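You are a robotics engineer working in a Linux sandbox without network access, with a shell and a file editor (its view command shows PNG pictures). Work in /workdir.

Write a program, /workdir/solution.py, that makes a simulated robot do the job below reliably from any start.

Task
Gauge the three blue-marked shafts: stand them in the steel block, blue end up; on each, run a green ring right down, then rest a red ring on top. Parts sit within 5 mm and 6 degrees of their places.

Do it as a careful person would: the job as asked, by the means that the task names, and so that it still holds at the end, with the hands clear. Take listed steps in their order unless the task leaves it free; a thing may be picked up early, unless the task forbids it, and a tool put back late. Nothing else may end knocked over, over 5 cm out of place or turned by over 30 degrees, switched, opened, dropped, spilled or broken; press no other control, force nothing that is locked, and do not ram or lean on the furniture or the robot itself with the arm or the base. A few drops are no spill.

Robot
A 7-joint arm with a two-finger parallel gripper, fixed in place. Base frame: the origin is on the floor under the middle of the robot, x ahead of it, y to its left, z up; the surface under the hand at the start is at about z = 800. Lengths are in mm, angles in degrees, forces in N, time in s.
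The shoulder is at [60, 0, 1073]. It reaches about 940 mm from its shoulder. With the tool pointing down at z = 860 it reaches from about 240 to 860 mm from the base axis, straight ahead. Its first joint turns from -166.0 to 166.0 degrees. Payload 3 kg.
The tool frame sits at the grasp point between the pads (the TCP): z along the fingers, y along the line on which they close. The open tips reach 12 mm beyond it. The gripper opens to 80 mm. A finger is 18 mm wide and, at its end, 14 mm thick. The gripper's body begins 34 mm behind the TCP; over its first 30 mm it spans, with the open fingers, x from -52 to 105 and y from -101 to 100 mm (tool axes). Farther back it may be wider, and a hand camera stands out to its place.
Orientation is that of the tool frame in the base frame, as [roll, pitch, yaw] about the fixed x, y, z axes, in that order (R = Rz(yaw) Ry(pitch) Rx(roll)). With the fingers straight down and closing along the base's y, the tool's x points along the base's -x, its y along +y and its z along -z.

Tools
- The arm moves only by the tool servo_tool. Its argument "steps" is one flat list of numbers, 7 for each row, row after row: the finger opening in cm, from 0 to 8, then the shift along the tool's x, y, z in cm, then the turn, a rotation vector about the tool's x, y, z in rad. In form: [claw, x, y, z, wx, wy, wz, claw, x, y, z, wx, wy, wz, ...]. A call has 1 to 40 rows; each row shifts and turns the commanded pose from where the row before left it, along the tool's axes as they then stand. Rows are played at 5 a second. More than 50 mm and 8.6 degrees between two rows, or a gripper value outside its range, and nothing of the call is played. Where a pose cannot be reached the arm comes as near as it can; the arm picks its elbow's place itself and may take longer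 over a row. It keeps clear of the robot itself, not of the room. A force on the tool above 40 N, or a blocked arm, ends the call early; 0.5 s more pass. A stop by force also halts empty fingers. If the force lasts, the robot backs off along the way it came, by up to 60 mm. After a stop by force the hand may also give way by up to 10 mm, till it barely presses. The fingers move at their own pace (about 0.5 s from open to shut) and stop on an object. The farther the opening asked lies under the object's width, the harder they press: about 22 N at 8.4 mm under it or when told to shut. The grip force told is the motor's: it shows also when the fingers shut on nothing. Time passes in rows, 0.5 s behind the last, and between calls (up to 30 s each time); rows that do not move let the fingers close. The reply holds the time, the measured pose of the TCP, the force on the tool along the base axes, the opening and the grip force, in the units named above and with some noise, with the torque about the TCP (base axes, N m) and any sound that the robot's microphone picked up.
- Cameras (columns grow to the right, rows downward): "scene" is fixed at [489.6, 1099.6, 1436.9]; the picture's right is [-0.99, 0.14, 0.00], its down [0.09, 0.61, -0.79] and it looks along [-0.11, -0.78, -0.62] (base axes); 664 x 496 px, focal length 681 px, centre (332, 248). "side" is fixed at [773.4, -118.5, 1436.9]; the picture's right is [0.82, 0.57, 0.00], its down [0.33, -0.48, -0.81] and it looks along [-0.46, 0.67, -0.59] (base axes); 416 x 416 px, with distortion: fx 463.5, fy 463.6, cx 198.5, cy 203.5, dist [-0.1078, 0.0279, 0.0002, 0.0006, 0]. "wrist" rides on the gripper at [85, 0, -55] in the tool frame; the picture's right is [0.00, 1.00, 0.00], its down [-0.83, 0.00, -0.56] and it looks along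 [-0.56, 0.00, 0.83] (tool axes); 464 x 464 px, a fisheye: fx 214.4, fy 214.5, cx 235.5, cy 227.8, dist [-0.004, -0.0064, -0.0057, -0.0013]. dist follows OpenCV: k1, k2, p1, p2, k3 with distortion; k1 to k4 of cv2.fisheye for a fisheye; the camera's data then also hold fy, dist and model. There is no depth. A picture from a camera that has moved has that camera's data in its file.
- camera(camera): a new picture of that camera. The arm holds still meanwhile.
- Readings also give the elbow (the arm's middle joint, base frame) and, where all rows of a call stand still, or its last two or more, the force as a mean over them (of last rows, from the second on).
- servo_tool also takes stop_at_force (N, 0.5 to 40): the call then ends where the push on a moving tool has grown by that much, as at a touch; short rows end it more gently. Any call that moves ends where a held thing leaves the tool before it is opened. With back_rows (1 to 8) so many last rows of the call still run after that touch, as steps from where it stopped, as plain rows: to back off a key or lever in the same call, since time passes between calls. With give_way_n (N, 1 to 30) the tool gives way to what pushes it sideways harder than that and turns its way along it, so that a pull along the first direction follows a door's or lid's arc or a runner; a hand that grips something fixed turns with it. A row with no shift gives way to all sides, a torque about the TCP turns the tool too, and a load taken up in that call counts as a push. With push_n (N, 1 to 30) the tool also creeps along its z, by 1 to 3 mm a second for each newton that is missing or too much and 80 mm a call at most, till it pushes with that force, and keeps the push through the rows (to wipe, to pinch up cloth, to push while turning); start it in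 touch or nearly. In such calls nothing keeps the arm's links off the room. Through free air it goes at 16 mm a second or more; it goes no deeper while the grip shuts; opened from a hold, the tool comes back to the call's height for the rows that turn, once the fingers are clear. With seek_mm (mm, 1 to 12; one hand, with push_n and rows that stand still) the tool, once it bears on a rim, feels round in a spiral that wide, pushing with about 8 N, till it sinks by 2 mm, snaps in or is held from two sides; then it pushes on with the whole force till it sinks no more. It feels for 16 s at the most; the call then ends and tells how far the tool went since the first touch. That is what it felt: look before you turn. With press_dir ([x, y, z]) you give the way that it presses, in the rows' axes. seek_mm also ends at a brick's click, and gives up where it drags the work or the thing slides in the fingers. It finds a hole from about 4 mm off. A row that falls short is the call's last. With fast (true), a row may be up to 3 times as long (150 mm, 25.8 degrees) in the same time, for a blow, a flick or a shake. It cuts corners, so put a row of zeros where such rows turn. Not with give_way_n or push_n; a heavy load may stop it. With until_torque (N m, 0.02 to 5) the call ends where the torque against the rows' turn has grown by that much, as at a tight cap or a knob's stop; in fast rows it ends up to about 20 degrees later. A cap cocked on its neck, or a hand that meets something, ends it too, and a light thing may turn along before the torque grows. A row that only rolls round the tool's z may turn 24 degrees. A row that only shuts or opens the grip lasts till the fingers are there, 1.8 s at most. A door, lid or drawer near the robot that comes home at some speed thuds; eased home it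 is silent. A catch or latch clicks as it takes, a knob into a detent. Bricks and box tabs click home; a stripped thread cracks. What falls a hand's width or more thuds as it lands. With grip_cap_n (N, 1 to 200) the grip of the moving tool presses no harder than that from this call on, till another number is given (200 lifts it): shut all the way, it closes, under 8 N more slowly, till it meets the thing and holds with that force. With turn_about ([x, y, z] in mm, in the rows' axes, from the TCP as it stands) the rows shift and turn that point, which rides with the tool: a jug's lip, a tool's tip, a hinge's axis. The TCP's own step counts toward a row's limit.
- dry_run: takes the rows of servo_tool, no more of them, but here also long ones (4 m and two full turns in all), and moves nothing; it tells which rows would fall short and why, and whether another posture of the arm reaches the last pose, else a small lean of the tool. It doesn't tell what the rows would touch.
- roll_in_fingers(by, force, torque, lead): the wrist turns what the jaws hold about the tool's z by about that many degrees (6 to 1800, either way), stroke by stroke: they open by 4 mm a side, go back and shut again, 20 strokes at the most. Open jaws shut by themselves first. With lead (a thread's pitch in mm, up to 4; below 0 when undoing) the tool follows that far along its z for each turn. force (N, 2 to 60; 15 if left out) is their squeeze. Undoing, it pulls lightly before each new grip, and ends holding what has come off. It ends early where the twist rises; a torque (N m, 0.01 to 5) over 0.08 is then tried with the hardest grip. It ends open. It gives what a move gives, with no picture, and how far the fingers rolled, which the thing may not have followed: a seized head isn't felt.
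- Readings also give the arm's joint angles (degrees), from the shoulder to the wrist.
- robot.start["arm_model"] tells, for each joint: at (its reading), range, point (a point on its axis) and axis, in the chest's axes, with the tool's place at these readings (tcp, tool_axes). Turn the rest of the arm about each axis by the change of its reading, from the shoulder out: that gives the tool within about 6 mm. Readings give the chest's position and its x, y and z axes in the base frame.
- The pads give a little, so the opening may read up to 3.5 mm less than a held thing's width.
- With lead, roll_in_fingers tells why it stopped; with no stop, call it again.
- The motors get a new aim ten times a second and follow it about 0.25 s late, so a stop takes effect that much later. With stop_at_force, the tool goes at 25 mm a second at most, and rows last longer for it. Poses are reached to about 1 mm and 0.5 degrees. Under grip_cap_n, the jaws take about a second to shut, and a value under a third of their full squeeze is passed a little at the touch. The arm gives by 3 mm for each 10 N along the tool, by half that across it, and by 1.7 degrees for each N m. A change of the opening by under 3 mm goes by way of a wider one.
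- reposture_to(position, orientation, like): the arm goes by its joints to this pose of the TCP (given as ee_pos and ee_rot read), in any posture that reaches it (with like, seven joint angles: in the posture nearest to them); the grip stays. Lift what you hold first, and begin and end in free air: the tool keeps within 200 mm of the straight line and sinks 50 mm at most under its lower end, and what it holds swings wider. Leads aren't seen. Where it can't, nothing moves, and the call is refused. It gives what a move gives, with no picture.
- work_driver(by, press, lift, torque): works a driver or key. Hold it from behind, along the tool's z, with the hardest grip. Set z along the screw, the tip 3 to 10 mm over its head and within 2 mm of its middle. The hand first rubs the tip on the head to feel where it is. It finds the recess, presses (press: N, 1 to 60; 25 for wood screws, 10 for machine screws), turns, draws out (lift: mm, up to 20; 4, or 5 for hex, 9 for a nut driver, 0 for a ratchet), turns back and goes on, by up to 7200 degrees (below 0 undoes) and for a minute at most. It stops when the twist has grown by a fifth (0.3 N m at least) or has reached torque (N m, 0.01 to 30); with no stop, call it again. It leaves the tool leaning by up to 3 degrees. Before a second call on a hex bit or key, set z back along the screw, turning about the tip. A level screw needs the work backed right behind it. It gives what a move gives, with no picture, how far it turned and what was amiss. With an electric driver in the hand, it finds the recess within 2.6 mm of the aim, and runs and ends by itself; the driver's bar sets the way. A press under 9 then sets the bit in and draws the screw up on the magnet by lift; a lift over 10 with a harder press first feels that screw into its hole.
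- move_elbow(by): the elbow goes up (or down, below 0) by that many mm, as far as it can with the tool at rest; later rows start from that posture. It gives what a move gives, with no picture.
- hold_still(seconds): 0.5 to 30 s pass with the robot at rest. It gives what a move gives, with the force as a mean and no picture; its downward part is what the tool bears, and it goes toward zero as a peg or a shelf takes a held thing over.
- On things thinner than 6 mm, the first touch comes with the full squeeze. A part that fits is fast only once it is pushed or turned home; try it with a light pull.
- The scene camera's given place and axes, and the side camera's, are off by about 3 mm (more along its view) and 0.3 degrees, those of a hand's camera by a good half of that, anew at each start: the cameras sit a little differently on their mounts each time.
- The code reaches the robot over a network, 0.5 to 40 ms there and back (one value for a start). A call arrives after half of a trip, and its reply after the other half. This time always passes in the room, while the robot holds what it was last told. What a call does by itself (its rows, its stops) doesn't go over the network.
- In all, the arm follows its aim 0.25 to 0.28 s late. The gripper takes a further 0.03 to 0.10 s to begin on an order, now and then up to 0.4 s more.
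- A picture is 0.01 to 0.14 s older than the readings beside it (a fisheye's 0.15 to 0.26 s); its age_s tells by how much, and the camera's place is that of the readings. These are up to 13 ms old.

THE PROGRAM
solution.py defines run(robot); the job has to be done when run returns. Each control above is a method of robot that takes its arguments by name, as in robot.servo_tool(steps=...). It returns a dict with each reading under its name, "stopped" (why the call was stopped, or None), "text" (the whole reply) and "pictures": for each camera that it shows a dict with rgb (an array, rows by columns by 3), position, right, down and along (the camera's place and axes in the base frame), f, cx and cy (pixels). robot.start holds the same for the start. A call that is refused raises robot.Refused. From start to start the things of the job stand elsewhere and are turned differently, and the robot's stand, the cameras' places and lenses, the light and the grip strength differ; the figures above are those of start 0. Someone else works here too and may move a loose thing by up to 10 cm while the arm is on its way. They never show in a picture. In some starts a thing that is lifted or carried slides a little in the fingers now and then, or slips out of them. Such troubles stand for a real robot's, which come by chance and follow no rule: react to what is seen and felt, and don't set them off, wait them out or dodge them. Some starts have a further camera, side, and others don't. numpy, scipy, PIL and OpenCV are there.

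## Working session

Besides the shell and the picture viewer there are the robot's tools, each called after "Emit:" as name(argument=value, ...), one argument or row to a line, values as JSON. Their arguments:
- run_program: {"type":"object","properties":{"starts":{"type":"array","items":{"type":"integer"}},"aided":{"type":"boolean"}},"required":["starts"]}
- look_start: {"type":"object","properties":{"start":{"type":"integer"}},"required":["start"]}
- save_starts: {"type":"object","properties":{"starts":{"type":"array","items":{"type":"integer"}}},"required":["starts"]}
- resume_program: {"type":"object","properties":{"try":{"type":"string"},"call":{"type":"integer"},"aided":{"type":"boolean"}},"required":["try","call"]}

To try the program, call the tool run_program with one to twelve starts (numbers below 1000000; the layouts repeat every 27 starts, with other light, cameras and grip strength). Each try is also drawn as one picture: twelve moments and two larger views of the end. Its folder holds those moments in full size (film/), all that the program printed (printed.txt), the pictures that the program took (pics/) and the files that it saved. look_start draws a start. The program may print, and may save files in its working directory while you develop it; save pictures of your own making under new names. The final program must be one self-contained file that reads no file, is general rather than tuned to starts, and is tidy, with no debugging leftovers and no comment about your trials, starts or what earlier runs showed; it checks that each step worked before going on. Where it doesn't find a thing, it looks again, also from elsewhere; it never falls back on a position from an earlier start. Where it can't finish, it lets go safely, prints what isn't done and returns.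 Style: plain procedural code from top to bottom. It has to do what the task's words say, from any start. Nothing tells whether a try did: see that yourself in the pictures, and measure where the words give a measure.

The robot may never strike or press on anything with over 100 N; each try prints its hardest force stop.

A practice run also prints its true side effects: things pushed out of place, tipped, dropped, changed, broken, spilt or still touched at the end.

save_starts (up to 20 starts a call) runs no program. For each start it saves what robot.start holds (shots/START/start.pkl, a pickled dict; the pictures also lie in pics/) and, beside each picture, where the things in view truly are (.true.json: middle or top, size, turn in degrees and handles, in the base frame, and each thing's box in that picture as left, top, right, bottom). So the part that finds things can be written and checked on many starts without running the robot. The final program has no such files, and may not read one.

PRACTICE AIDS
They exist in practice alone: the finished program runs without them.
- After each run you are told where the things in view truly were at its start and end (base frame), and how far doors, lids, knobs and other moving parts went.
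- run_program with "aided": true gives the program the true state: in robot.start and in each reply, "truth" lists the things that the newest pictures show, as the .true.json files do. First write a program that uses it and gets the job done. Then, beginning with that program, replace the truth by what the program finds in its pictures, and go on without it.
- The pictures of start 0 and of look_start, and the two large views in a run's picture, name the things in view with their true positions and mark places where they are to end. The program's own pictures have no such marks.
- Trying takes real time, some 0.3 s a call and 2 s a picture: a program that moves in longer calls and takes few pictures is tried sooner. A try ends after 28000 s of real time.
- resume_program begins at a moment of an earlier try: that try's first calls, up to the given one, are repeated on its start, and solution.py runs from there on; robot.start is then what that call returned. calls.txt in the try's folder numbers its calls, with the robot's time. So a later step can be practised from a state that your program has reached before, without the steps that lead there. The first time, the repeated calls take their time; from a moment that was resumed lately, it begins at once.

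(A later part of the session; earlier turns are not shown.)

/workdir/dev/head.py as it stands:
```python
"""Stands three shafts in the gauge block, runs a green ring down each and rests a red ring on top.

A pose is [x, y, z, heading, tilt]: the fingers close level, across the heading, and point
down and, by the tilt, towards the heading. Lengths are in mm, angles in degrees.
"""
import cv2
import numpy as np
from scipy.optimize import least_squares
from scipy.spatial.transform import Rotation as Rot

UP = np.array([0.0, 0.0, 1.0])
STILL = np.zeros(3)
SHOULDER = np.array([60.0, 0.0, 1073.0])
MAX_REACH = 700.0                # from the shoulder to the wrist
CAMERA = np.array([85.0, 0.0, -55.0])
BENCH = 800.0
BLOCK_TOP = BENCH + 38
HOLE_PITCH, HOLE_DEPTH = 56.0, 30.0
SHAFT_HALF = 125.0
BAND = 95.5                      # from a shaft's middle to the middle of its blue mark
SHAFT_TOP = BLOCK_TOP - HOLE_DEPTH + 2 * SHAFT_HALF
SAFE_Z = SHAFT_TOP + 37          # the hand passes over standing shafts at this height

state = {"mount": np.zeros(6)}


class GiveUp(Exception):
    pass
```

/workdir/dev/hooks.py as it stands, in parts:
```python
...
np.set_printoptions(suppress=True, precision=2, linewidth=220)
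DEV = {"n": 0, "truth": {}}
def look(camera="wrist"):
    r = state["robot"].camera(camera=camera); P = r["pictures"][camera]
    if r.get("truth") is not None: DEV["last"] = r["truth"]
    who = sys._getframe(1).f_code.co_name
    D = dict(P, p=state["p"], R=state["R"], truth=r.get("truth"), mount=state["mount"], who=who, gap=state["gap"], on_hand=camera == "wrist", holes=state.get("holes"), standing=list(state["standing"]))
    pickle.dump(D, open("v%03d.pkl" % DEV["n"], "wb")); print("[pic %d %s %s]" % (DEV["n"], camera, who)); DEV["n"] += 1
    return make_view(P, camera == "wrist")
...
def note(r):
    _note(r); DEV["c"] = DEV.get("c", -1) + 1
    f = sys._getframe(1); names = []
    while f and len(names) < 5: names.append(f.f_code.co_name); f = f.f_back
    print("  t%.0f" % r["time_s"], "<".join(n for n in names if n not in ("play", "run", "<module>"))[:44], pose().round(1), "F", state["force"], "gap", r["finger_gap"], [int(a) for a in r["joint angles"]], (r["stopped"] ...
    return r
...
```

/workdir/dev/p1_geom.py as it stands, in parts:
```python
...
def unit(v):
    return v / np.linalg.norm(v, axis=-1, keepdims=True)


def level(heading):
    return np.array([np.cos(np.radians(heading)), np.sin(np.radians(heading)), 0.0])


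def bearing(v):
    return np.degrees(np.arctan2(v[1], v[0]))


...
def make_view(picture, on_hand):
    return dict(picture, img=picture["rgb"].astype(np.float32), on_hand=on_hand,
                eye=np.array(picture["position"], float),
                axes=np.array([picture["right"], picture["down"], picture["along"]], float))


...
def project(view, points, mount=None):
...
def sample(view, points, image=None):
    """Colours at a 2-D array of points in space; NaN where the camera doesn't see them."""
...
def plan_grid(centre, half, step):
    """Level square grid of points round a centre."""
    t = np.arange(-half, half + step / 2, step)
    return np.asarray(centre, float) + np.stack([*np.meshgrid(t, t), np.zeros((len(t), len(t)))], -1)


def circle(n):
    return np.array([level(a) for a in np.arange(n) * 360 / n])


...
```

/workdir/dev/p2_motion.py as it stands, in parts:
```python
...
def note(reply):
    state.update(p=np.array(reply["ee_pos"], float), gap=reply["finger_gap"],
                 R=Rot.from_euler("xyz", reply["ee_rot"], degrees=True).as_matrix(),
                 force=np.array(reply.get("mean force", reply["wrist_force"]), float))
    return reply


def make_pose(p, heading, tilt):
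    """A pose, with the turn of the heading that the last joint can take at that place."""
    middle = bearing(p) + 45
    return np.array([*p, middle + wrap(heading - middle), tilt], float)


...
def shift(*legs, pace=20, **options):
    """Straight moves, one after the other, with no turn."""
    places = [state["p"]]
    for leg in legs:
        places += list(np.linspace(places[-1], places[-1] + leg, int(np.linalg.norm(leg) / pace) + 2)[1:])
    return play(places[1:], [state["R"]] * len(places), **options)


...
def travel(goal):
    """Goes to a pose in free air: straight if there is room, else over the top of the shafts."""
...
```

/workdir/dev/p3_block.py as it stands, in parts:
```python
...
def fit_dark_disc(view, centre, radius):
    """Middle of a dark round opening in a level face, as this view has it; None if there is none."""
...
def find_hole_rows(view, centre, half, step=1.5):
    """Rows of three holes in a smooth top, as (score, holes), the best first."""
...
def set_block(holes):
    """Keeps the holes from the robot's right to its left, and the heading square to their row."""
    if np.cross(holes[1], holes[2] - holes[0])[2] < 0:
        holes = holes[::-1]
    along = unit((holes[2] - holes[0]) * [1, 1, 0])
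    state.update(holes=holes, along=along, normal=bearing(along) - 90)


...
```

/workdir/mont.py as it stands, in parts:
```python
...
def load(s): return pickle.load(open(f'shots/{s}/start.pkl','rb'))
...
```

Emit:
run_program(
  starts=[0,24,7],
  aided=true,
)

```text
start 0: the program ran to its end; ended at 58 s after 40 calls; force stops 0; side effects: none; picture: runs/012_start0/film.png
truly, at the start (base frame, mm): blue-marked shaft middle [418.0, 423.0, 821.0], turned -44.0 degrees; blue-marked shaft middle [447.0, 450.0, 821.0], turned -44.0 degrees; blue-marked shaft middle [476.0, 477.0, 821.0], turned -44.0 degrees; green ring gauge middle [332.0, 653.0, 805.0], turned -57.0 degrees; green ring gauge middle [284.0, 602.0, 805.0], turned 149.0 degrees; green ring gauge middle [219.0, 552.0, 805.0], turned 151.0 degrees; red ring gauge middle [580.0, 396.0, 805.0], turned -116.0 degrees; red ring gauge middle [392.0, 564.0, 805.0], turned -89.0 degrees; red ring gauge middle [671.0, 439.0, 805.0], turned 130.0 degrees; long shaft rest middle [447.0, 450.0, 811.0], turned -44.0 degrees; gauge block middle [515.0, 543.0, 819.0], turned -45.0 degrees; stiff lot tag middle [131.0, 711.0, 834.0], turned -45.0 degrees; notched comb middle [284.0, 741.0, 811.0], turned -45.0 degrees; tag stand middle [131.0, 711.0, 810.0], turned -45.0 degrees
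truly, at the end (base frame, mm): blue-marked shaft middle [418.0, 423.0, 821.0], turned -44.0 degrees; blue-marked shaft middle [447.0, 450.0, 821.0], turned -44.0 degrees; blue-marked shaft middle [476.0, 477.0, 821.0], turned -44.0 degrees; green ring gauge middle [332.0, 653.0, 805.0], turned -57.0 degrees; green ring gauge middle [284.0, 602.0, 805.0], turned 149.0 degrees; green ring gauge middle [219.0, 552.0, 805.0], turned 151.0 degrees; red ring gauge middle [580.0, 396.0, 805.0], turned -116.0 degrees; red ring gauge middle [392.0, 564.0, 805.0], turned -89.0 degrees; red ring gauge middle [671.0, 439.0, 805.0], turned 130.0 degrees; idle roller middle [765.0, 468.0, 850.0], turned to 0.0 degrees (shut 0.0, open 360.0); power key of the roller stand middle [744.0, 447.0, 821.0], slid to -0.0 (shut 0.0, open 2.0); driven roller middle [784.0, 487.0, 850.0], turned to 0.0 degrees (shut 0.0, open 360.0); gauge block middle [515.0, 543.0, 819.0], turned -45.0 degrees; long shaft rest middle [447.0, 450.0, 811.0], turned -44.0 degrees; reject crate middle [573.0, 728.0, 837.0], turned -45.0 degrees
truly, parts that move: idle roller turns from 0 (shut) to 360 (open) degrees: 0 at the start, 0 to 0 on the way, 0 at the end; power key of the roller stand slides from 0 (shut) to 2 (open) mm: -0 at the start, -0 to -0 on the way, -0 at the end; driven roller turns from 0 (shut) to 360 (open) degrees: 0 at the start, 0 to 0 on the way, 0 at the end; right bench drawer slides from 0 (shut) to 340 (open) mm: 0 at the start, 0 to 0 on the way, 0 at the end
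 -29, 82, 24, 59, 49]  
[pic 4 wrist measure_block]
RESULT holes [514.65 541.77 836.96] 45.81163004430721 mount [1.11 1.01 0.14] [-0.04 -0.07  0.8 ] [{'name': 'gauge block', 'centre': [515.0, 543.0, 819.0], 'size': [176.0, 64.0, 38.0], 'yaw': -45.0, 'tilt': 0, 'foot_top_z': [800.0, 838.0]}]
  t23 follow<travel [ 437.6  463.2 1006.9   45.6   -0. ] F [-0.26 -0.21 -0.05] gap 79.9 [76, 13, -26, 112, 7, 55, 0]  
[pic 5 wrist run]
[pic 6 scene run]
  t27 follow<travel [482.1 540.2 931.6 136.1 -20.2] F [ 0.25  0.26 -0.26] gap 79.9 [69, 35, -15, 90, -12, 58, -72]  
[pic 7 wrist run]
  t28 follow<travel [412.6 469.  930.5 136.1 -20.1] F [-0.24 -0.41  0.24] gap 79.9 [75, 19, -18, 115, -17, 51, -67]  
[pic 8 wrist run]
  t33 follow<travel [477.  480.  853.1 135.8 -33.7] F [-1.18 -0.12  2.21] gap 79.8 [73, 37, -19, 102, -27, 52, -59]  
[pic 9 wrist run]
  t35 shift<_run_code [475.3 476.8 951.2 135.8 -33.7] F [0.7 0.  1. ] gap 79.7 [74, 27, -20, 102, -27, 61, -64]  
  t39 follow<travel [331.9 655.1 934.1  63.2  18.4] F [ 0.36 -0.04  0.26] gap 79.7 [83, 30, -16, 104, 12, 28, -3]  
[pic 10 wrist run]
  t40 follow<travel [288.8 675.4 893.7  63.2  17.8] F [ 0.08  0.03 -0.15] gap 79.7 [86, 35, -15, 102, 12, 26, 1]  
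[pic 11 wrist run]
  t42 shift<_run_code [286.8 676.8 934.3  63.2  17.8] F [-0.4  0.   0.3] gap 79.7 [87, 31, -16, 102, 10, 30, 2]  
  t44 follow<travel [219.8 553.  938.1  67.9  18. ] F [-0.29 -0.56  0.2 ] gap 79.7 [94, 10, -20, 134, 4, 18, 3]  
[pic 12 wrist run]
  t45 follow<travel [174.1 568.  893.   68.3  18.1] F [-0.42  0.17 -0.24] gap 79.7 [97, 17, -17, 133, 5, 12, 8]  
[pic 13 wrist run]
  t46 shift<_run_code [172.2 569.2 932.9  68.3  18.1] F [-0.7 -0.3 -0.8] gap 79.7 [99, 11, -19, 133, 1, 17, 11]  
  t50 follow<travel [580.4 394.2 934.5  34.4  17.9] F [ 0.51 -0.07 -0.13] gap 79.7 [65, 24, -28, 116, 21, 25, -11]  
[pic 14 wrist run]
  t52 follow<travel [550.5 438.1 895.2  34.5  18.1] F [-0.25  0.46  0.15] gap 79.7 [67, 28, -25, 116, 23, 21, -7]  
[pic 15 wrist run]
  t53 shift<_run_code [552.  438.4 934.5  34.5  18.1] F [ 0.2 -0.4 -0.7] gap 79.7 [71, 25, -29, 115, 20, 25, -6]  
  t55 follow<travel [671.2 439.4 934.8  33.   17.8] F [ 0.69  0.15 -0.28] gap 79.7 [57, 39, -25, 91, 23, 36, -10]  
[pic 16 wrist run]
  t56 follow<travel [643.1 478.8 894.7  33.   18.1] F [ 0.24  0.49 -0.14] gap 79.7 [61, 43, -25, 91, 25, 32, -7]  
[pic 17 wrist run]
  t58 shift<_run_code [642.1 479.3 936.4  33.   18.1] F [ 0.5 -0.5  0.3] gap 79.7 [62, 40, -27, 91, 23, 36, -6]

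start 24: the program ran to its end; ended at 59 s after 40 calls; force stops 0; side effects: none; picture: runs/012_start24/film.png
truly, at the start (base frame, mm): blue-marked shaft middle [487.0, 466.0, 821.0], turned -46.0 degrees; blue-marked shaft middle [517.0, 493.0, 821.0], turned -46.0 degrees; blue-marked shaft middle [548.0, 519.0, 821.0], turned -46.0 degrees; green ring gauge middle [422.0, 670.0, 805.0], turned -125.0 degrees; green ring gauge middle [337.0, 676.0, 805.0], turned 64.0 degrees; green ring gauge middle [352.0, 592.0, 805.0], turned -89.0 degrees; red ring gauge middle [762.0, 361.0, 805.0], turned -151.0 degrees; red ring gauge middle [719.0, 511.0, 805.0], turned 20.0 degrees; red ring gauge middle [573.0, 384.0, 805.0], turned 169.0 degrees; stiff lot tag middle [202.0, 781.0, 834.0], turned -45.0 degrees; tag stand middle [202.0, 781.0, 810.0], turned -45.0 degrees
truly, at the end (base frame, mm): blue-marked shaft middle [487.0, 466.0, 821.0], turned -46.0 degrees; blue-marked shaft middle [517.0, 493.0, 821.0], turned -46.0 degrees; blue-marked shaft middle [548.0, 519.0, 821.0], turned -46.0 degrees; green ring gauge middle [422.0, 670.0, 805.0], turned -125.0 degrees; green ring gauge middle [337.0, 676.0, 805.0], turned 64.0 degrees; green ring gauge middle [352.0, 592.0, 805.0], turned -89.0 degrees; red ring gauge middle [762.0, 361.0, 805.0], turned -151.0 degrees; red ring gauge middle [719.0, 511.0, 805.0], turned 20.0 degrees; red ring gauge middle [573.0, 384.0, 805.0], turned 169.0 degrees; long shaft rest middle [517.0, 493.0, 811.0], turned -46.0 degrees; gauge block middle [585.0, 614.0, 819.0], turned -45.0 degrees; power key of the roller stand middle [815.0, 518.0, 821.0], slid to -0.0 (shut 0.0, open 2.0);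 idle roller middle [835.0, 538.0, 850.0], turned to 0.0 degrees (shut 0.0, open 360.0); driven roller middle [855.0, 558.0, 850.0], turned to 0.0 degrees (shut 0.0, open 360.0); reject crate middle [643.0, 799.0, 837.0], turned -45.0 degrees; notched comb middle [355.0, 812.0, 811.0], turned -45.0 degrees
truly, parts that move: idle roller turns from 0 (shut) to 360 (open) degrees: 0 at the start, 0 to 0 on the way, 0 at the end; power key of the roller stand slides from 0 (shut) to 2 (open) mm: -0 at the start, -0 to -0 on the way, -0 at the end; driven roller turns from 0 (shut) to 360 (open) degrees: 0 at the start, 0 to 0 on the way, 0 at the end; right bench drawer slides from 0 (shut) to 340 (open) mm: 0 at the start, 0 to 0 on the way, 0 at the end
 80.0 [57, 57, -20, 56, 18, 68, 55]  
[pic 4 wrist measure_block]
RESULT holes [584.5  613.01 836.78] 45.136683602217545 mount [-0.43 -1.98  1.88] [ 0.1  -0.23  0.08] [{'name': 'gauge block', 'centre': [585.0, 614.0, 819.0], 'size': [176.0, 64.0, 38.0], 'yaw': -45.0, 'tilt': 0, 'foot_top_z': [800.0, 838.0]}]
  t23 follow<travel [ 507.   536.6 1005.9   45.1   -0.1] F [ 0.03 -0.3  -0.03] gap 80.0 [61, 30, -14, 85, 8, 64, 0]  
[pic 5 wrist run]
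[pic 6 scene run]
  t28 follow<travel [556.3 581.3 931.4 134.1 -20.1] F [ 0.08 -0.21  0.11] gap 80.0 [58, 52, -7, 59, -14, 72, -75]  
[pic 7 wrist run]
  t29 follow<travel [484.1 512.9 931.1 134.1 -20. ] F [-0.2  -0.56  0.24] gap 80.0 [61, 31, -8, 95, -18, 58, -68]  
[pic 8 wrist run]
  t34 follow<travel [547.8 520.4 850.8 133.8 -34. ] F [-0.31  0.15 -0.75] gap 80.0 [62, 49, -11, 79, -27, 61, -63]  
[pic 9 wrist run]
  t36 shift<_run_code [548.  519.8 949.8 133.8 -34. ] F [-0.6  0.8  0. ] gap 80.0 [62, 41, -11, 78, -27, 69, -68]  
  t40 follow<travel [422.9 669.8 935.6  57.9  17.8] F [0.14 0.35 0.35] gap 80.0 [70, 38, -10, 89, 8, 35, 0]  
[pic 10 wrist run]
  t41 follow<travel [378.1 697.6 894.5  57.9  18.3] F [-0.45  0.2  -0.19] gap 80.0 [74, 42, -10, 88, 6, 31, 4]  
[pic 11 wrist run]
  t42 shift<_run_code [378.1 696.4 934.5  57.9  18.3] F [-0.2 -0.8 -0.5] gap 80.0 [74, 39, -10, 88, 6, 35, 5]  
  t44 follow<travel [353.6 592.4 936.3  59.2  17.9] F [-0.16 -0.68 -0.18] gap 80.0 [73, 22, -10, 115, 5, 24, 1]  
[pic 12 wrist run]
  t46 follow<travel [307.4 617.1 895.   59.1  17.8] F [-0.2   0.04  0.21] gap 80.0 [80, 27, -12, 114, 5, 20, 6]  
[pic 13 wrist run]
  t47 shift<_run_code [307.6 616.7 934.2  59.1  17.8] F [ 0.  -0.3 -0.3] gap 80.0 [81, 23, -13, 114, 3, 24, 7]  
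  t52 follow<travel [761.3 361.7 930.9  25.5  17.9] F [ 0.75  0.06 -0.26] gap 80.0 [41, 45, -18, 79, 19, 39, -8]  
[pic 14 wrist run]
  t53 follow<travel [740.6 408.  896.1  25.4  18.2] F [ 0.08  0.17 -0.09] gap 80.0 [45, 49, -18, 78, 18, 36, -3]  
[pic 15 wrist run]
  t54 shift<_run_code [742.1 405.2 936.2  25.4  18.1] F [-0.3 -0.3 -1.2] gap 80.0 [45, 45, -19, 78, 16, 40, -2]  
  t56 follow<travel [570.8 384.  935.3  33.6  18. ] F [-0.72 -0.32  0.05] gap 80.0 [57, 20, -20, 120, 13, 22, -5]  
[pic 16 wrist run]
  t58 follow<travel [546.3 426.3 894.9  33.6  18.3] F [-0.28  0.36 -0.25] gap 80.0 [60, 26, -18, 119, 13, 18, 0]  
[pic 17 wrist run]
  t59 shift<_run_code [546.7 426.8 935.1  33.6  18.2] F [-0.6 -0.9  0. ] gap 80.0 [62, 21, -21, 118, 10, 23, 1]

start 7: the program ran to its end; ended at 59 s after 40 calls; force stops 0; side effects: none; picture: runs/012_start7/film.png
truly, at the start (base frame, mm): blue-marked shaft middle [404.0, 246.0, 821.0], turned -45.0 degrees; blue-marked shaft middle [434.0, 273.0, 821.0], turned -45.0 degrees; blue-marked shaft middle [464.0, 299.0, 821.0], turned -45.0 degrees; green ring gauge middle [351.0, 430.0, 805.0], turned 116.0 degrees; green ring gauge middle [301.0, 498.0, 805.0], turned -39.0 degrees; green ring gauge middle [221.0, 521.0, 805.0], turned 9.0 degrees; red ring gauge middle [627.0, 133.0, 805.0], turned -133.0 degrees; red ring gauge middle [574.0, 320.0, 805.0], turned 33.0 degrees; red ring gauge middle [616.0, 362.0, 805.0], turned -20.0 degrees; long shaft rest middle [434.0, 273.0, 811.0], turned -45.0 degrees; gauge block middle [479.0, 437.0, 819.0], turned -45.0 degrees
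truly, at the end (base frame, mm): blue-marked shaft middle [404.0, 246.0, 821.0], turned -45.0 degrees; blue-marked shaft middle [434.0, 273.0, 821.0], turned -45.0 degrees; blue-marked shaft middle [464.0, 299.0, 821.0], turned -45.0 degrees; green ring gauge middle [351.0, 430.0, 805.0], turned 116.0 degrees; green ring gauge middle [301.0, 498.0, 805.0], turned -39.0 degrees; green ring gauge middle [221.0, 521.0, 805.0], turned 9.0 degrees; red ring gauge middle [627.0, 133.0, 805.0], turned -133.0 degrees; red ring gauge middle [574.0, 320.0, 805.0], turned 33.0 degrees; red ring gauge middle [616.0, 362.0, 805.0], turned -20.0 degrees; gauge block middle [479.0, 437.0, 819.0], turned -45.0 degrees; idle roller middle [729.0, 362.0, 850.0], turned to 0.0 degrees (shut 0.0, open 360.0); power key of the roller stand middle [708.0, 341.0, 821.0], slid to -0.0 (shut 0.0, open 2.0); driven roller middle [748.0, 381.0, 850.0], turned to 0.0 degrees (shut 0.0, open 360.0); long shaft rest middle [434.0, 273.0, 811.0], turned -45.0 degrees; reject crate middle [537.0, 622.0, 837.0], turned -45.0 degrees; notched comb middle [249.0, 635.0, 811.0], turned -45.0 degrees
truly, parts that move: idle roller turns from 0 (shut) to 360 (open) degrees: 0 at the start, 0 to 0 on the way, 0 at the end; power key of the roller stand slides from 0 (shut) to 2 (open) mm: -0 at the start, -0 to -0 on the way, -0 at the end; driven roller turns from 0 (shut) to 360 (open) degrees: 0 at the start, 0 to 0 on the way, 0 at the end; right bench drawer slides from 0 (shut) to 340 (open) mm: 0 at the start, 0 to 0 on the way, 0 at the end
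3, 109, 21, 47, 43]  
[pic 4 wrist measure_block]
RESULT holes [479.93 437.51 836.42] 45.264446661059054 mount [0.48 0.44 1.07] [-0.04 -0.47  0.11] [{'name': 'gauge block', 'centre': [479.0, 437.0, 819.0], 'size': [176.0, 64.0, 38.0], 'yaw': -45.0, 'tilt': 0, 'foot_top_z': [800.0, 838.0]}]
  t22 follow<travel [ 402.5  358.5 1006.4   45.2    0.2] F [-0.27 -0.45  0.46] gap 80.0 [76, -4, -30, 133, -3, 50, 3]  
[pic 5 wrist run]
[pic 6 scene run]
  t26 follow<travel [469.8 363.8 931.3 134.9 -20.1] F [0.31 0.51 0.01] gap 80.0 [75, 13, -30, 126, -19, 44, -74]  
[pic 7 wrist run]
  t28 follow<travel [401.  291.4 931.1 134.9 -19.9] F [-0.21 -0.76  0.1 ] gap 80.0 [76, -3, -31, 145, -32, 42, -64]  
[pic 8 wrist run]
  t32 follow<travel [463.9 299.8 850.1 135.  -34.3] F [ 0.34  0.22 -0.5 ] gap 80.0 [74, 19, -30, 134, -43, 37, -52]  
[pic 9 wrist run]
  t34 shift<_run_code [463.6 298.9 950.9 135.1 -34.1] F [0.6 0.5 1.2] gap 80.0 [74, 5, -29, 134, -43, 50, -59]  
  t38 follow<travel [351.6 429.9 934.9  50.7  17.8] F [-0.24  0.58  0.02] gap 80.0 [77, 2, -21, 144, -2, 14, 7]  
[pic 10 wrist run]
  t40 follow<travel [312.8 461.2 894.7  50.7  18.2] F [-0.12  0.15 -0.24] gap 80.0 [85, 10, -22, 144, 1, 8, 11]  
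[pic 11 wrist run]
  t41 shift<_run_code [312.5 460.7 935.5  50.7  18.2] F [ 0.4 -0.6  0.2] gap 80.0 [87, 3, -26, 143, -6, 15, 16]  
  t43 follow<travel [220.9 521.8 933.7  67.   17.8] F [ 0.16 -0.1  -0.23] gap 80.0 [89, 6, -16, 139, 0, 16, 7]  
[pic 12 wrist run]
  t44 follow<travel [175.  540.6 895.8  67.4  18.2] F [-0.39 -0.03 -0.22] gap 80.0 [93, 13, -14, 138, -2, 10, 14]  
[pic 13 wrist run]
  t46 shift<_run_code [175.4 540.2 935.3  67.4  18.2] F [-0.5  0.4 -0.2] gap 80.0 [94, 7, -16, 138, -5, 16, 15]  
  t51 follow<travel [625.8 131.  936.9  11.9  18. ] F [ 0.33 -0.45 -0.22] gap 80.0 [58, 15, -43, 132, 25, 20, -17]  
[pic 14 wrist run]
  t52 follow<travel [616.3 181.4 894.6  11.9  18. ] F [ 0.13  0.2  -0.15] gap 80.0 [57, 21, -36, 130, 31, 16, -15]  
[pic 15 wrist run]
  t54 shift<_run_code [616.5 182.9 934.8  11.9  17.9] F [ 0.3 -0.6 -0.5] gap 80.0 [63, 16, -43, 131, 23, 20, -9]  
  t56 follow<travel [616.  361.3 934.3  30.3  18.2] F [-0.07  0.83 -0.05] gap 80.0 [65, 26, -32, 114, 27, 26, -15]  
[pic 16 wrist run]
  t57 follow<travel [590.7 405.  894.7  30.2  18.2] F [-0.21  0.29 -0.25] gap 80.0 [67, 31, -29, 113, 28, 22, -11]  
[pic 17 wrist run]
  t59 shift<_run_code [590.4 405.2 935.6  30.2  18.2] F [ 0.1 -0.3 -0.4] gap 80.0 [69, 27, -33, 113, 24, 26, -8]
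```

```bash
cd /workdir && cat > dev/lib.py <<'EOF'
import pickle,glob,os
for f in ['head','p1_geom','p2_motion','p3_block','p4_parts']:
    if os.path.exists(f'/workdir/dev/{f}.py'): exec(compile(open(f'/workdir/dev/{f}.py').read(),f,'exec'))
np.set_printoptions(suppress=True,precision=2,linewidth=220)
state['standing']=[]
def V(run,n,setmount=True):
    D=pickle.load(open(f'/workdir/runs/{run}/v{n:03d}.pkl','rb'))
    if setmount:
        state['mount']=D['mount']
        if D['holes'] is not None: set_block(D['holes'])
        state['standing']=D['standing']
    return make_view(D,D['on_hand'])
def NV(run): return len(glob.glob(f'/workdir/runs/{run}/v*.pkl'))
def T(v,name): return [t for t in v['truth'] if t['name'].startswith(name)]
def show(ims,n=4,f='/workdir/v/z.png'):
    ims=[np.nan_to_num(i).clip(0,255).astype(np.uint8) for i in ims]; ims=[np.dstack([i]*3) if i.ndim==2 else i for i in ims]
    H=max(i.shape[0] for i in ims)+2; W=max(i.shape[1] for i in ims)+2
    ims=[np.pad(i,((0,H-i.shape[0]),(0,W-i.shape[1]),(0,0))) for i in ims]
    while len(ims)%n: ims.append(ims[0]*0)
    cv2.imwrite(f,np.vstack([np.hstack(ims[i:i+n]) for i in range(0,len(ims),n)])[:,:,::-1])
EOF
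cat > dev/t_cal.py <<'EOF'
exec(open('/workdir/dev/lib.py').read())
import sys
ims=[]
for run in sys.argv[1:]:
    seen=[]
    for n in range(5):
        view=V(run,n)
        if n==0: print(view['position'],view['right'],view['along'],view['age_s'], (view['eye']-view['p'])@view['R'],view['f'],view['cx'])
        rows = find_hole_rows(view, state["holes"][1], 100, 0.75)
        for spot in rows[0][1] if rows else state["holes"]:
            middle = fit_dark_disc(view, spot, 4.5)
            im=sample(view,plan_grid(spot if middle is None else middle,8,0.15)); cv2.circle(im,(53,53),30,(255,255,0) if middle is not None else (255,0,0)); ims.append(im)
            if middle is not None:
                index = np.linalg.norm(state["holes"] - middle, axis=1).argmin()
                seen.append((view, index, project(view, middle)[0]))
    for free in (0,1):
        def holes_of(x): return x[:3] + np.outer([-1, 0, 1], level(x[3])) * x[10]
        def misses(x):
            pixels = [(project(view, holes_of(x)[index], x[4:10])[0] - pixel) / 0.3 for view, index, pixel in seen]
            return np.r_[np.ravel(pixels), x[4:7] / 2.0, x[7:10] / 0.003, (x[2] - BLOCK_TOP) / 50,(x[10]-56)/(5 if free else 0.001)]
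        fit = least_squares(misses, np.r_[state["holes"][1], bearing(state["along"]), state["mount"],56], loss="soft_l1", x_scale="jac")
        print(run,fit.x[:7],np.degrees(fit.x[7:10]),fit.x[10],'cost %.1f'%fit.cost)
    print((fit.fun[:-8]*0.3).reshape(-1,2).T)
show(ims,15)
EOF
python3 dev/t_cal.py 012_start0 012_start24 012_start7
```

```text
[467.3 495.6 994.2] [-0.71  0.7   0.  ] [ 0.49  0.5  -0.72] 0.241 [ 86.38  -0.54 -54.16] 214.4 235.5
012_start0 [514.68 541.77 836.82 135.82   1.11   0.94   0.2 ] [-0.04 -0.06  0.81] 55.99999922337928 cost 10.9
012_start0 [514.66 541.76 837.1  135.82   1.15   0.94   0.62] [-0.05 -0.04  0.8 ] 55.739519277306236 cost 10.8
[[-0.17 -0.02 -0.1   0.16  0.09  0.18 -0.03  0.02 -0.62 -0.1  -0.12  0.14  0.42]
 [ 0.07  0.05 -0.26  0.19 -0.01 -0.04 -0.34  0.55  0.4   0.19 -0.27 -0.11 -0.31]]
[522.4 549.6 997.1] [-0.7   0.71 -0.  ] [ 0.5   0.49 -0.72] 0.201 [ 86.54  -0.33 -54.46] 214.4 235.5
012_start24 [584.5  613.04 836.64 135.15  -0.38  -2.05   1.92] [ 0.1  -0.23  0.1 ] 55.99999086881206 cost 7.6
012_start24 [584.41 612.85 837.15 135.07  -0.18  -1.97   2.22] [ 0.11 -0.13  0.06] 55.65559271534985 cost 6.0
[[-0.24 -0.07  0.06  0.09  0.01  0.13 -0.06 -0.02 -0.17  0.13 -0.06  0.04  0.28  0.01 -0.05]
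 [ 0.02  0.18  0.12  0.14 -0.15 -0.13  0.09  0.15  0.17 -0.22 -0.3  -0.71 -0.1   0.19  0.17]]
[439.7 393.9 997. ] [-0.71  0.7   0.  ] [ 0.49  0.5  -0.72] 0.239 [ 84.44  -0.54 -54.19] 214.4 235.5
012_start7 [479.93 437.51 836.31 135.27   0.47   0.39   1.09] [-0.04 -0.48  0.11] 55.999998384305364 cost 9.0
012_start7 [479.96 437.49 836.81 135.26   0.55   0.45   1.75] [-0.07 -0.44  0.12] 55.57055623936682 cost 8.7
[[ 0.38  0.25  0.14  0.13  0.09  0.07 -0.12 -0.04 -0.16 -0.27 -0.06 -0.23 -0.22  0.1   0.07]
 [-0.08 -0.02 -0.21 -0.13 -0.11  0.34  0.33 -0.09 -0.48  0.36  0.46  0.1  -0.06 -0.09 -0.11]]
```

View /workdir/v/z.png

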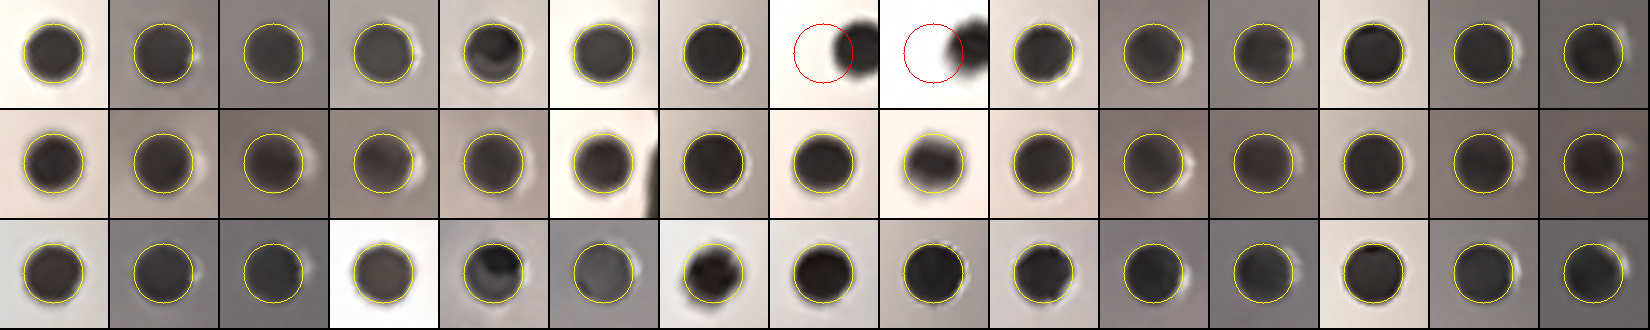

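```bash
cd /workdir && cat > dev/t_cal2.py <<'EOF'
exec(open('/workdir/dev/lib.py').read())
import sys
ims=[]
for run in sys.argv[1:]:
    vs=[V(run,n) for n in range(NV(run))]; vs=[v for v in vs if v['on_hand']]
    print(vs[0]['right'].tolist() if hasattr(vs[0]['right'],'tolist') else vs[0]['right'])
    M=np.array([np.r_[(v['eye']-v['p'])@v['R'],np.degrees(Rot.from_matrix(v['axes']@v['R']@np.array([[0,1,0],[-0.829,0,-0.559],[-0.559,0,0.829]]).T).as_rotvec())] for v in vs]); print('given mount',M.mean(0),M.std(0))
    rings={tuple(t['centre']) for v in vs for t in T(v,'green ring')+T(v,'red ring')}
    X0=np.array([*state['holes'],*[[r[0],r[1],809.5] for r in rings]]); seen=[]
    for v in vs:
        for i,x in enumerate(X0):
            d=x-v['eye']
            if np.linalg.norm(d)<300 and unit(d)[2]<-0.6:
                m=fit_dark_disc(v,x,4.5 if i<3 else 5.3)
                if m is not None:
                    seen.append((v,i,project(v,m)[0]))
                    if i>2 and len(ims)<45: im=sample(v,plan_grid(m,19,0.3)); cv2.circle(im,(63,63),17,(255,255,0)); ims.append(im)
    def misses(x):
        X=x[6:].reshape(-1,3)
        return np.r_[np.ravel([(project(v,X[i],x[:6])[0]-px)/0.3 for v,i,px in seen]),(X-X0).ravel()/10]
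    fit=least_squares(misses,np.r_[state['mount'],X0.ravel()],loss='soft_l1',x_scale='jac')
    X=fit.x[6:].reshape(-1,3); print(run,len(seen),'mount',fit.x[:3],np.degrees(fit.x[3:6]),'med res',np.median(abs(fit.fun[:2*len(seen)]))*0.3)
    print('holes',X[:3].tolist() and X[:3].ravel(),'yaw',bearing(X[2]-X[0]),np.linalg.norm(X[2]-X[0])); print('rings err',(X-X0)[3:].ravel(),[sum(s[1]==i for s in seen) for i in range(len(X))])
show(ims,15)
EOF
python3 dev/t_cal2.py 012_start0 012_start24 012_start7
```

```text
[-0.7125, 0.7017, 0.0008]
given mount [ 85.92  -0.42 -54.12   0.21  -0.02  -0.01] [0.53 0.71 0.43 0.04 0.04 0.03]
012_start0 42 mount [0.62 0.74 0.21] [-0.   -0.04  0.05] med res 0.20498313735363638
holes [554.   502.25 836.92 514.5  541.65 836.94 474.92 581.34 836.54] yaw 134.99759030416408 111.84643240541826
rings err [-1.49 -0.47 -0.51  0.18 -1.37 -1.07  0.5  -0.24 -1.84 -0.16 -0.7  -0.09  0.13 -0.83 -1.01  0.05 -0.92 -1.86] [10, 7, 6, 4, 3, 2, 1, 7, 2]
[-0.6994, 0.7148, -0.002]
given mount [ 85.9    0.13 -54.3    0.26  -0.01   0.05] [0.62 0.66 0.29 0.05 0.04 0.03]
012_start24 41 mount [-0.25 -1.82  1.79] [ 0.13 -0.11  0.03] med res 0.11201979699981736
holes [624.07 573.35 837.11 584.64 612.93 836.96 545.15 652.43 837.05] yaw 134.94218966418126 111.71897107582976
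rings err [-0.91  0.09  0.57 -1.22 -0.67 -0.82 -0.76 -0.15 -1.58 -0.07 -0.65 -0.64 -0.04 -0.45 -2.12 -0.56 -1.09 -0.63] [8, 7, 6, 2, 2, 2, 6, 2, 6]
[-0.7132, 0.701, 0.0009]
given mount [ 84.83  -0.48 -54.2    0.21  -0.    -0.03] [0.5  0.36 0.21 0.03 0.04 0.03]
012_start7 51 mount [1.1  0.07 0.95] [ 0.17 -0.17  0.02] med res 0.11912405768313761
holes [519.51 397.97 836.66 479.97 437.52 836.59 440.36 477.23 836.29] yaw 134.95957110089006 112.00986745745259
rings err [ 0.47  0.18 -1.21  1.11 -0.2  -1.43  0.26  0.1  -0.75  0.99 -0.04 -1.33  0.49  0.36 -1.41  0.92  0.82 -1.56] [10, 8, 5, 4, 8, 2, 6, 5, 3]
```

View /workdir/v/z.png

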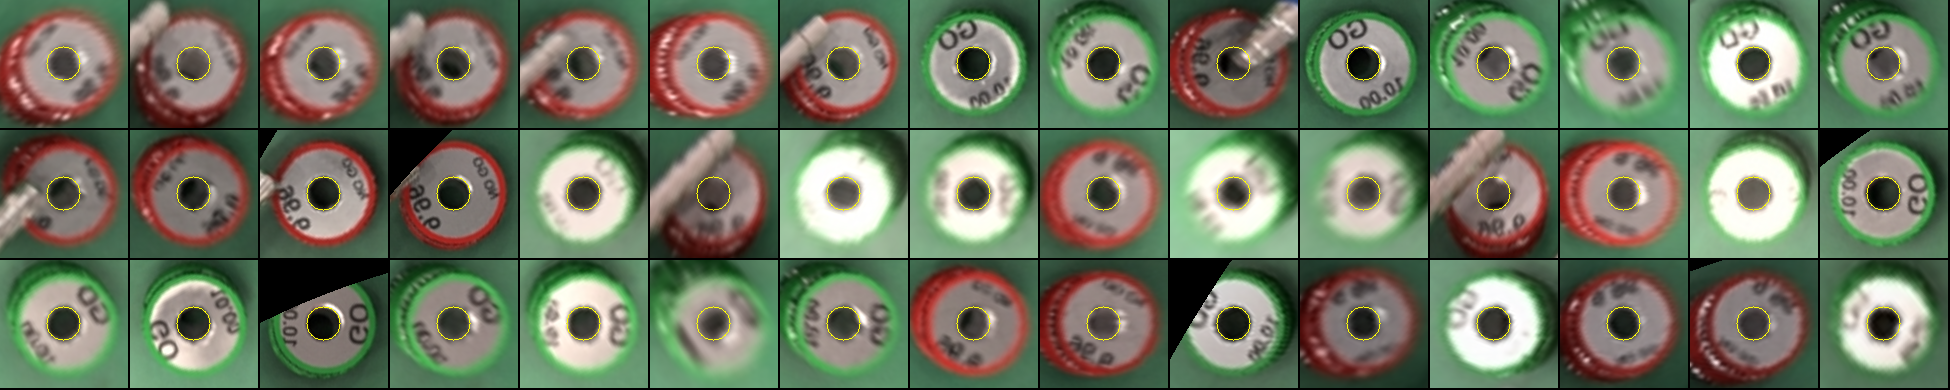

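```bash
cd /workdir && python3 - <<'EOF'
s=open('dev/hooks.py').read()
s=s.replace('''DEV = {"n": 0, "truth": {}}
''','''DEV = {"n": 0, "truth": {}}
import builtins
def log(*a):
    with open("log.txt", "a") as f: builtins.print(*a, file=f)
def print(*a): log(*a); builtins.print(*a)
''').replace('print("[pic','log("[pic').replace('    print("  t%.0f"','    log("  t%.0f c%d"').replace('% r["time_s"], "<"','% (r["time_s"], DEV["c"] + DEV["n"]), "<"')
open('dev/hooks.py','w').write(s)
EOF
cat > dev/e8.py <<'EOF'
def run(robot):
    state.update(robot=robot, opening=80, standing=[], mount=np.zeros(6)); note(robot.start)
    def rep(tag):
        P=robot.camera(camera='wrist')['pictures']['wrist']
        print(tag, 'p',state['p'],'eye',np.array(P['position']),'rel',(P['position']-state['p'])@state['R'])
    travel(make_pose([450,450,950],45,20)); rep('move')
    rep('again')
    note(robot.hold_still(seconds=0.5)); rep('hold')
    note(robot.hold_still(seconds=2)); rep('hold2')
    for k in range(8):
        shift(np.array([0.4,0,0]),STILL,STILL); rep('0.4')
    for k in range(4):
        shift(np.array([0,0,-3.]),STILL,STILL); rep('3')
    for k in range(3):
        shift(np.array([0,60.*(-1)**k,0]),STILL,STILL); rep('60'); note(robot.hold_still(seconds=1)); rep('hold')
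EOF
cat dev/head.py dev/p1_geom.py dev/p2_motion.py dev/p3_block.py dev/hooks.py dev/e8.py > solution.py
```

```text
(no output)
```

Emit:
run_program(
  starts=[0],
  aided=true,
)

```text
start 0: the program ran to its end; ended at 30 s after 43 calls; force stops 0; side effects: none; picture: runs/013_start0/film.png
truly, at the start (base frame, mm): blue-marked shaft middle [418.0, 423.0, 821.0], turned -44.0 degrees; blue-marked shaft middle [447.0, 450.0, 821.0], turned -44.0 degrees; blue-marked shaft middle [476.0, 477.0, 821.0], turned -44.0 degrees; green ring gauge middle [332.0, 653.0, 805.0], turned -57.0 degrees; green ring gauge middle [284.0, 602.0, 805.0], turned 149.0 degrees; green ring gauge middle [219.0, 552.0, 805.0], turned 151.0 degrees; red ring gauge middle [580.0, 396.0, 805.0], turned -116.0 degrees; red ring gauge middle [392.0, 564.0, 805.0], turned -89.0 degrees; red ring gauge middle [671.0, 439.0, 805.0], turned 130.0 degrees; long shaft rest middle [447.0, 450.0, 811.0], turned -44.0 degrees; gauge block middle [515.0, 543.0, 819.0], turned -45.0 degrees; stiff lot tag middle [131.0, 711.0, 834.0], turned -45.0 degrees; notched comb middle [284.0, 741.0, 811.0], turned -45.0 degrees; tag stand middle [131.0, 711.0, 810.0], turned -45.0 degrees
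truly, at the end (base frame, mm): blue-marked shaft middle [418.0, 423.0, 821.0], turned -44.0 degrees; blue-marked shaft middle [447.0, 450.0, 821.0], turned -44.0 degrees; blue-marked shaft middle [476.0, 477.0, 821.0], turned -44.0 degrees; green ring gauge middle [332.0, 653.0, 805.0], turned -57.0 degrees; green ring gauge middle [284.0, 602.0, 805.0], turned 149.0 degrees; green ring gauge middle [219.0, 552.0, 805.0], turned 151.0 degrees; red ring gauge middle [580.0, 396.0, 805.0], turned -116.0 degrees; red ring gauge middle [392.0, 564.0, 805.0], turned -89.0 degrees; red ring gauge middle [671.0, 439.0, 805.0], turned 130.0 degrees; gauge block middle [515.0, 543.0, 819.0], turned -45.0 degrees; long shaft rest middle [447.0, 450.0, 811.0], turned -44.0 degrees; reject crate middle [573.0, 728.0, 837.0], turned -45.0 degrees; notched comb middle [284.0, 741.0, 811.0], turned -45.0 degrees; power key of the roller stand middle [744.0, 447.0, 821.0], slid to -0.0 (shut 0.0, open 2.0); idle roller middle [765.0, 468.0, 850.0], turned to 0.0 degrees (shut 0.0, open 360.0); driven roller middle [784.0, 487.0, 850.0], turned to 0.0 degrees (shut 0.0, open 360.0)
truly, parts that move: power key of the roller stand slides from 0 (shut) to 2 (open) mm: -0 at the start, -0 to -0 on the way, -0 at the end; idle roller turns from 0 (shut) to 360 (open) degrees: 0 at the start, 0 to 0 on the way, 0 at the end; driven roller turns from 0 (shut) to 360 (open) degrees: 0 at the start, 0 to 0 on the way, 0 at the end
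move p [450.8 450.1 946.6] eye [380.5 379.2 968. ] rel [ 86.41  -0.5  -54.41]
again p [450.8 450.1 946.6] eye [380.5 379.2 968. ] rel [ 86.41  -0.5  -54.41]
hold p [450.6 450.2 946.6] eye [380.3 379.3 968. ] rel [ 86.41  -0.5  -54.41]
hold2 p [450.6 450.2 946.6] eye [380.3 379.3 968. ] rel [ 86.41  -0.5  -54.41]
0.4 p [450.8 450.5 947. ] eye [380.5 379.6 968.5] rel [ 86.37  -0.5  -54.5 ]
0.4 p [450.6 451.5 948. ] eye [380.8 380.6 969.5] rel [ 86.04  -0.86 -54.38]
0.4 p [451.7 451.2 948.9] eye [381.8 380.3 970.5] rel [ 86.07  -0.79 -54.5 ]
0.4 p [451.7 451.2 948.8] eye [381.8 380.3 970.5] rel [ 86.04  -0.79 -54.59]
0.4 p [453.  452.3 948.8] eye [382.9 381.2 970.3] rel [ 86.37  -0.79 -54.5 ]
0.4 p [453.  452.3 948.8] eye [382.9 381.2 970.3] rel [ 86.37  -0.79 -54.5 ]
0.4 p [453.7 450.9 948.8] eye [383.7 379.9 970.3] rel [ 86.24  -0.79 -54.46]
0.4 p [453.7 450.9 948.8] eye [383.7 379.9 970.4] rel [ 86.21  -0.79 -54.55]
3 p [453.7 451.  946.3] eye [383.8 380.1 967.7] rel [ 86.24  -0.79 -54.16]
3 p [453.8 450.9 943.2] eye [383.7 379.9 964.8] rel [ 86.37  -0.72 -54.42]
3 p [453.4 449.5 941.2] eye [383.6 379.  962.3] rel [ 86.01  -0.57 -53.76]
3 p [453.5 449.9 938.2] eye [383.4 379.1 959.8] rel [ 86.14  -0.57 -54.52]
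60 p [453.4 512.1 937.6] eye [383.7 441.  959.3] rel [ 86.13  -1.07 -54.44]
hold p [453.4 512.  937.6] eye [383.7 441.  959.3] rel [ 86.07  -1.   -54.42]
60 p [454.9 451.3 936.9] eye [384.8 380.2 958.2] rel [ 86.44  -0.79 -54.32]
hold p [455.  451.3 936.9] eye [384.9 380.2 958.2] rel [ 86.54  -0.79 -54.16]
60 p [454.3 510.6 938.4] eye [384.3 439.4 960. ] rel [ 86.43  -0.93 -54.45]
hold p [454.3 510.5 938.4] eye [384.3 439.3 960. ] rel [ 86.43  -0.93 -54.45]
```

```bash
cd /workdir && cat > dev/t_cal3.py <<'EOF'
exec(open('/workdir/dev/lib.py').read())
import sys
for run in sys.argv[1:]:
    vs=[V(run,n) for n in range(NV(run))]; vs=[v for v in vs if v['on_hand']]
    A=np.vstack([np.c_[v['R'],np.eye(3)] for v in vs]); b=np.concatenate([v['eye']-v['p'] for v in vs])
    x=np.linalg.lstsq(A,b,rcond=None)[0]; print(run,x,(A@x-b).std())
    print(np.array([v['eye']-v['p']-v['R']@[85,0,-55] for v in vs]).T)
EOF
python3 dev/t_cal3.py 012_start0 012_start24 012_start7
```

```text
012_start0 [ 85.04  -0.04 -54.98   0.03  -1.19  -1.06] 0.18112395702312128
[[-0.47  0.28  0.03  0.09  0.16  0.03  0.09  0.23  0.08  0.21 -0.12  0.21 -0.3   0.15  0.05  0.02  0.  ]
 [-1.25 -1.11 -1.32 -1.18 -1.44 -1.44 -0.86 -1.14 -1.47 -1.22 -1.41 -1.05 -1.12 -1.55 -1.14 -0.88 -1.21]
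 [-1.07 -1.28 -1.11 -1.42 -1.2  -1.   -0.97 -0.96 -1.02 -1.06 -0.78 -0.74 -1.07 -1.11 -1.37 -1.08 -1.07]]
012_start24 [ 85.02   0.1  -55.08  -0.53  -0.93  -1.03] 0.14195767152563427
[[-0.79 -0.92 -0.7  -0.43 -0.5  -0.8  -0.71 -0.28 -0.68 -0.58 -0.64 -0.55 -0.39 -0.69 -0.63 -0.58 -0.69]
 [-1.23 -1.01 -0.95 -0.89 -0.74 -0.72 -1.06 -1.14 -0.72 -1.09 -0.97 -0.99 -0.84 -0.89 -0.82 -0.96 -0.6 ]
 [-0.8  -0.97 -1.11 -0.87 -1.15 -0.85 -0.96 -1.05 -1.03 -0.98 -0.93 -0.81 -1.08 -0.81 -0.8  -1.14 -1.03]]
012_start7 [ 85.17   0.11 -55.14   1.03   0.15  -0.8 ] 0.14027200484045854
[[ 0.87  0.72  0.97  0.8   0.88  0.8   1.09  1.07  1.08  0.81  0.81  0.89  0.63  0.73  1.05  0.95  0.64]
 [ 0.12  0.35 -0.    0.04  0.26  0.28 -0.06 -0.18 -0.05 -0.06 -0.21  0.27  0.11  0.37  0.18  0.11 -0.14]
 [-0.7  -0.47 -0.91 -0.95 -0.6  -0.7  -0.46 -0.35 -0.73 -0.78 -0.6  -0.78 -0.9  -0.74 -0.74 -0.5  -0.8 ]]
```

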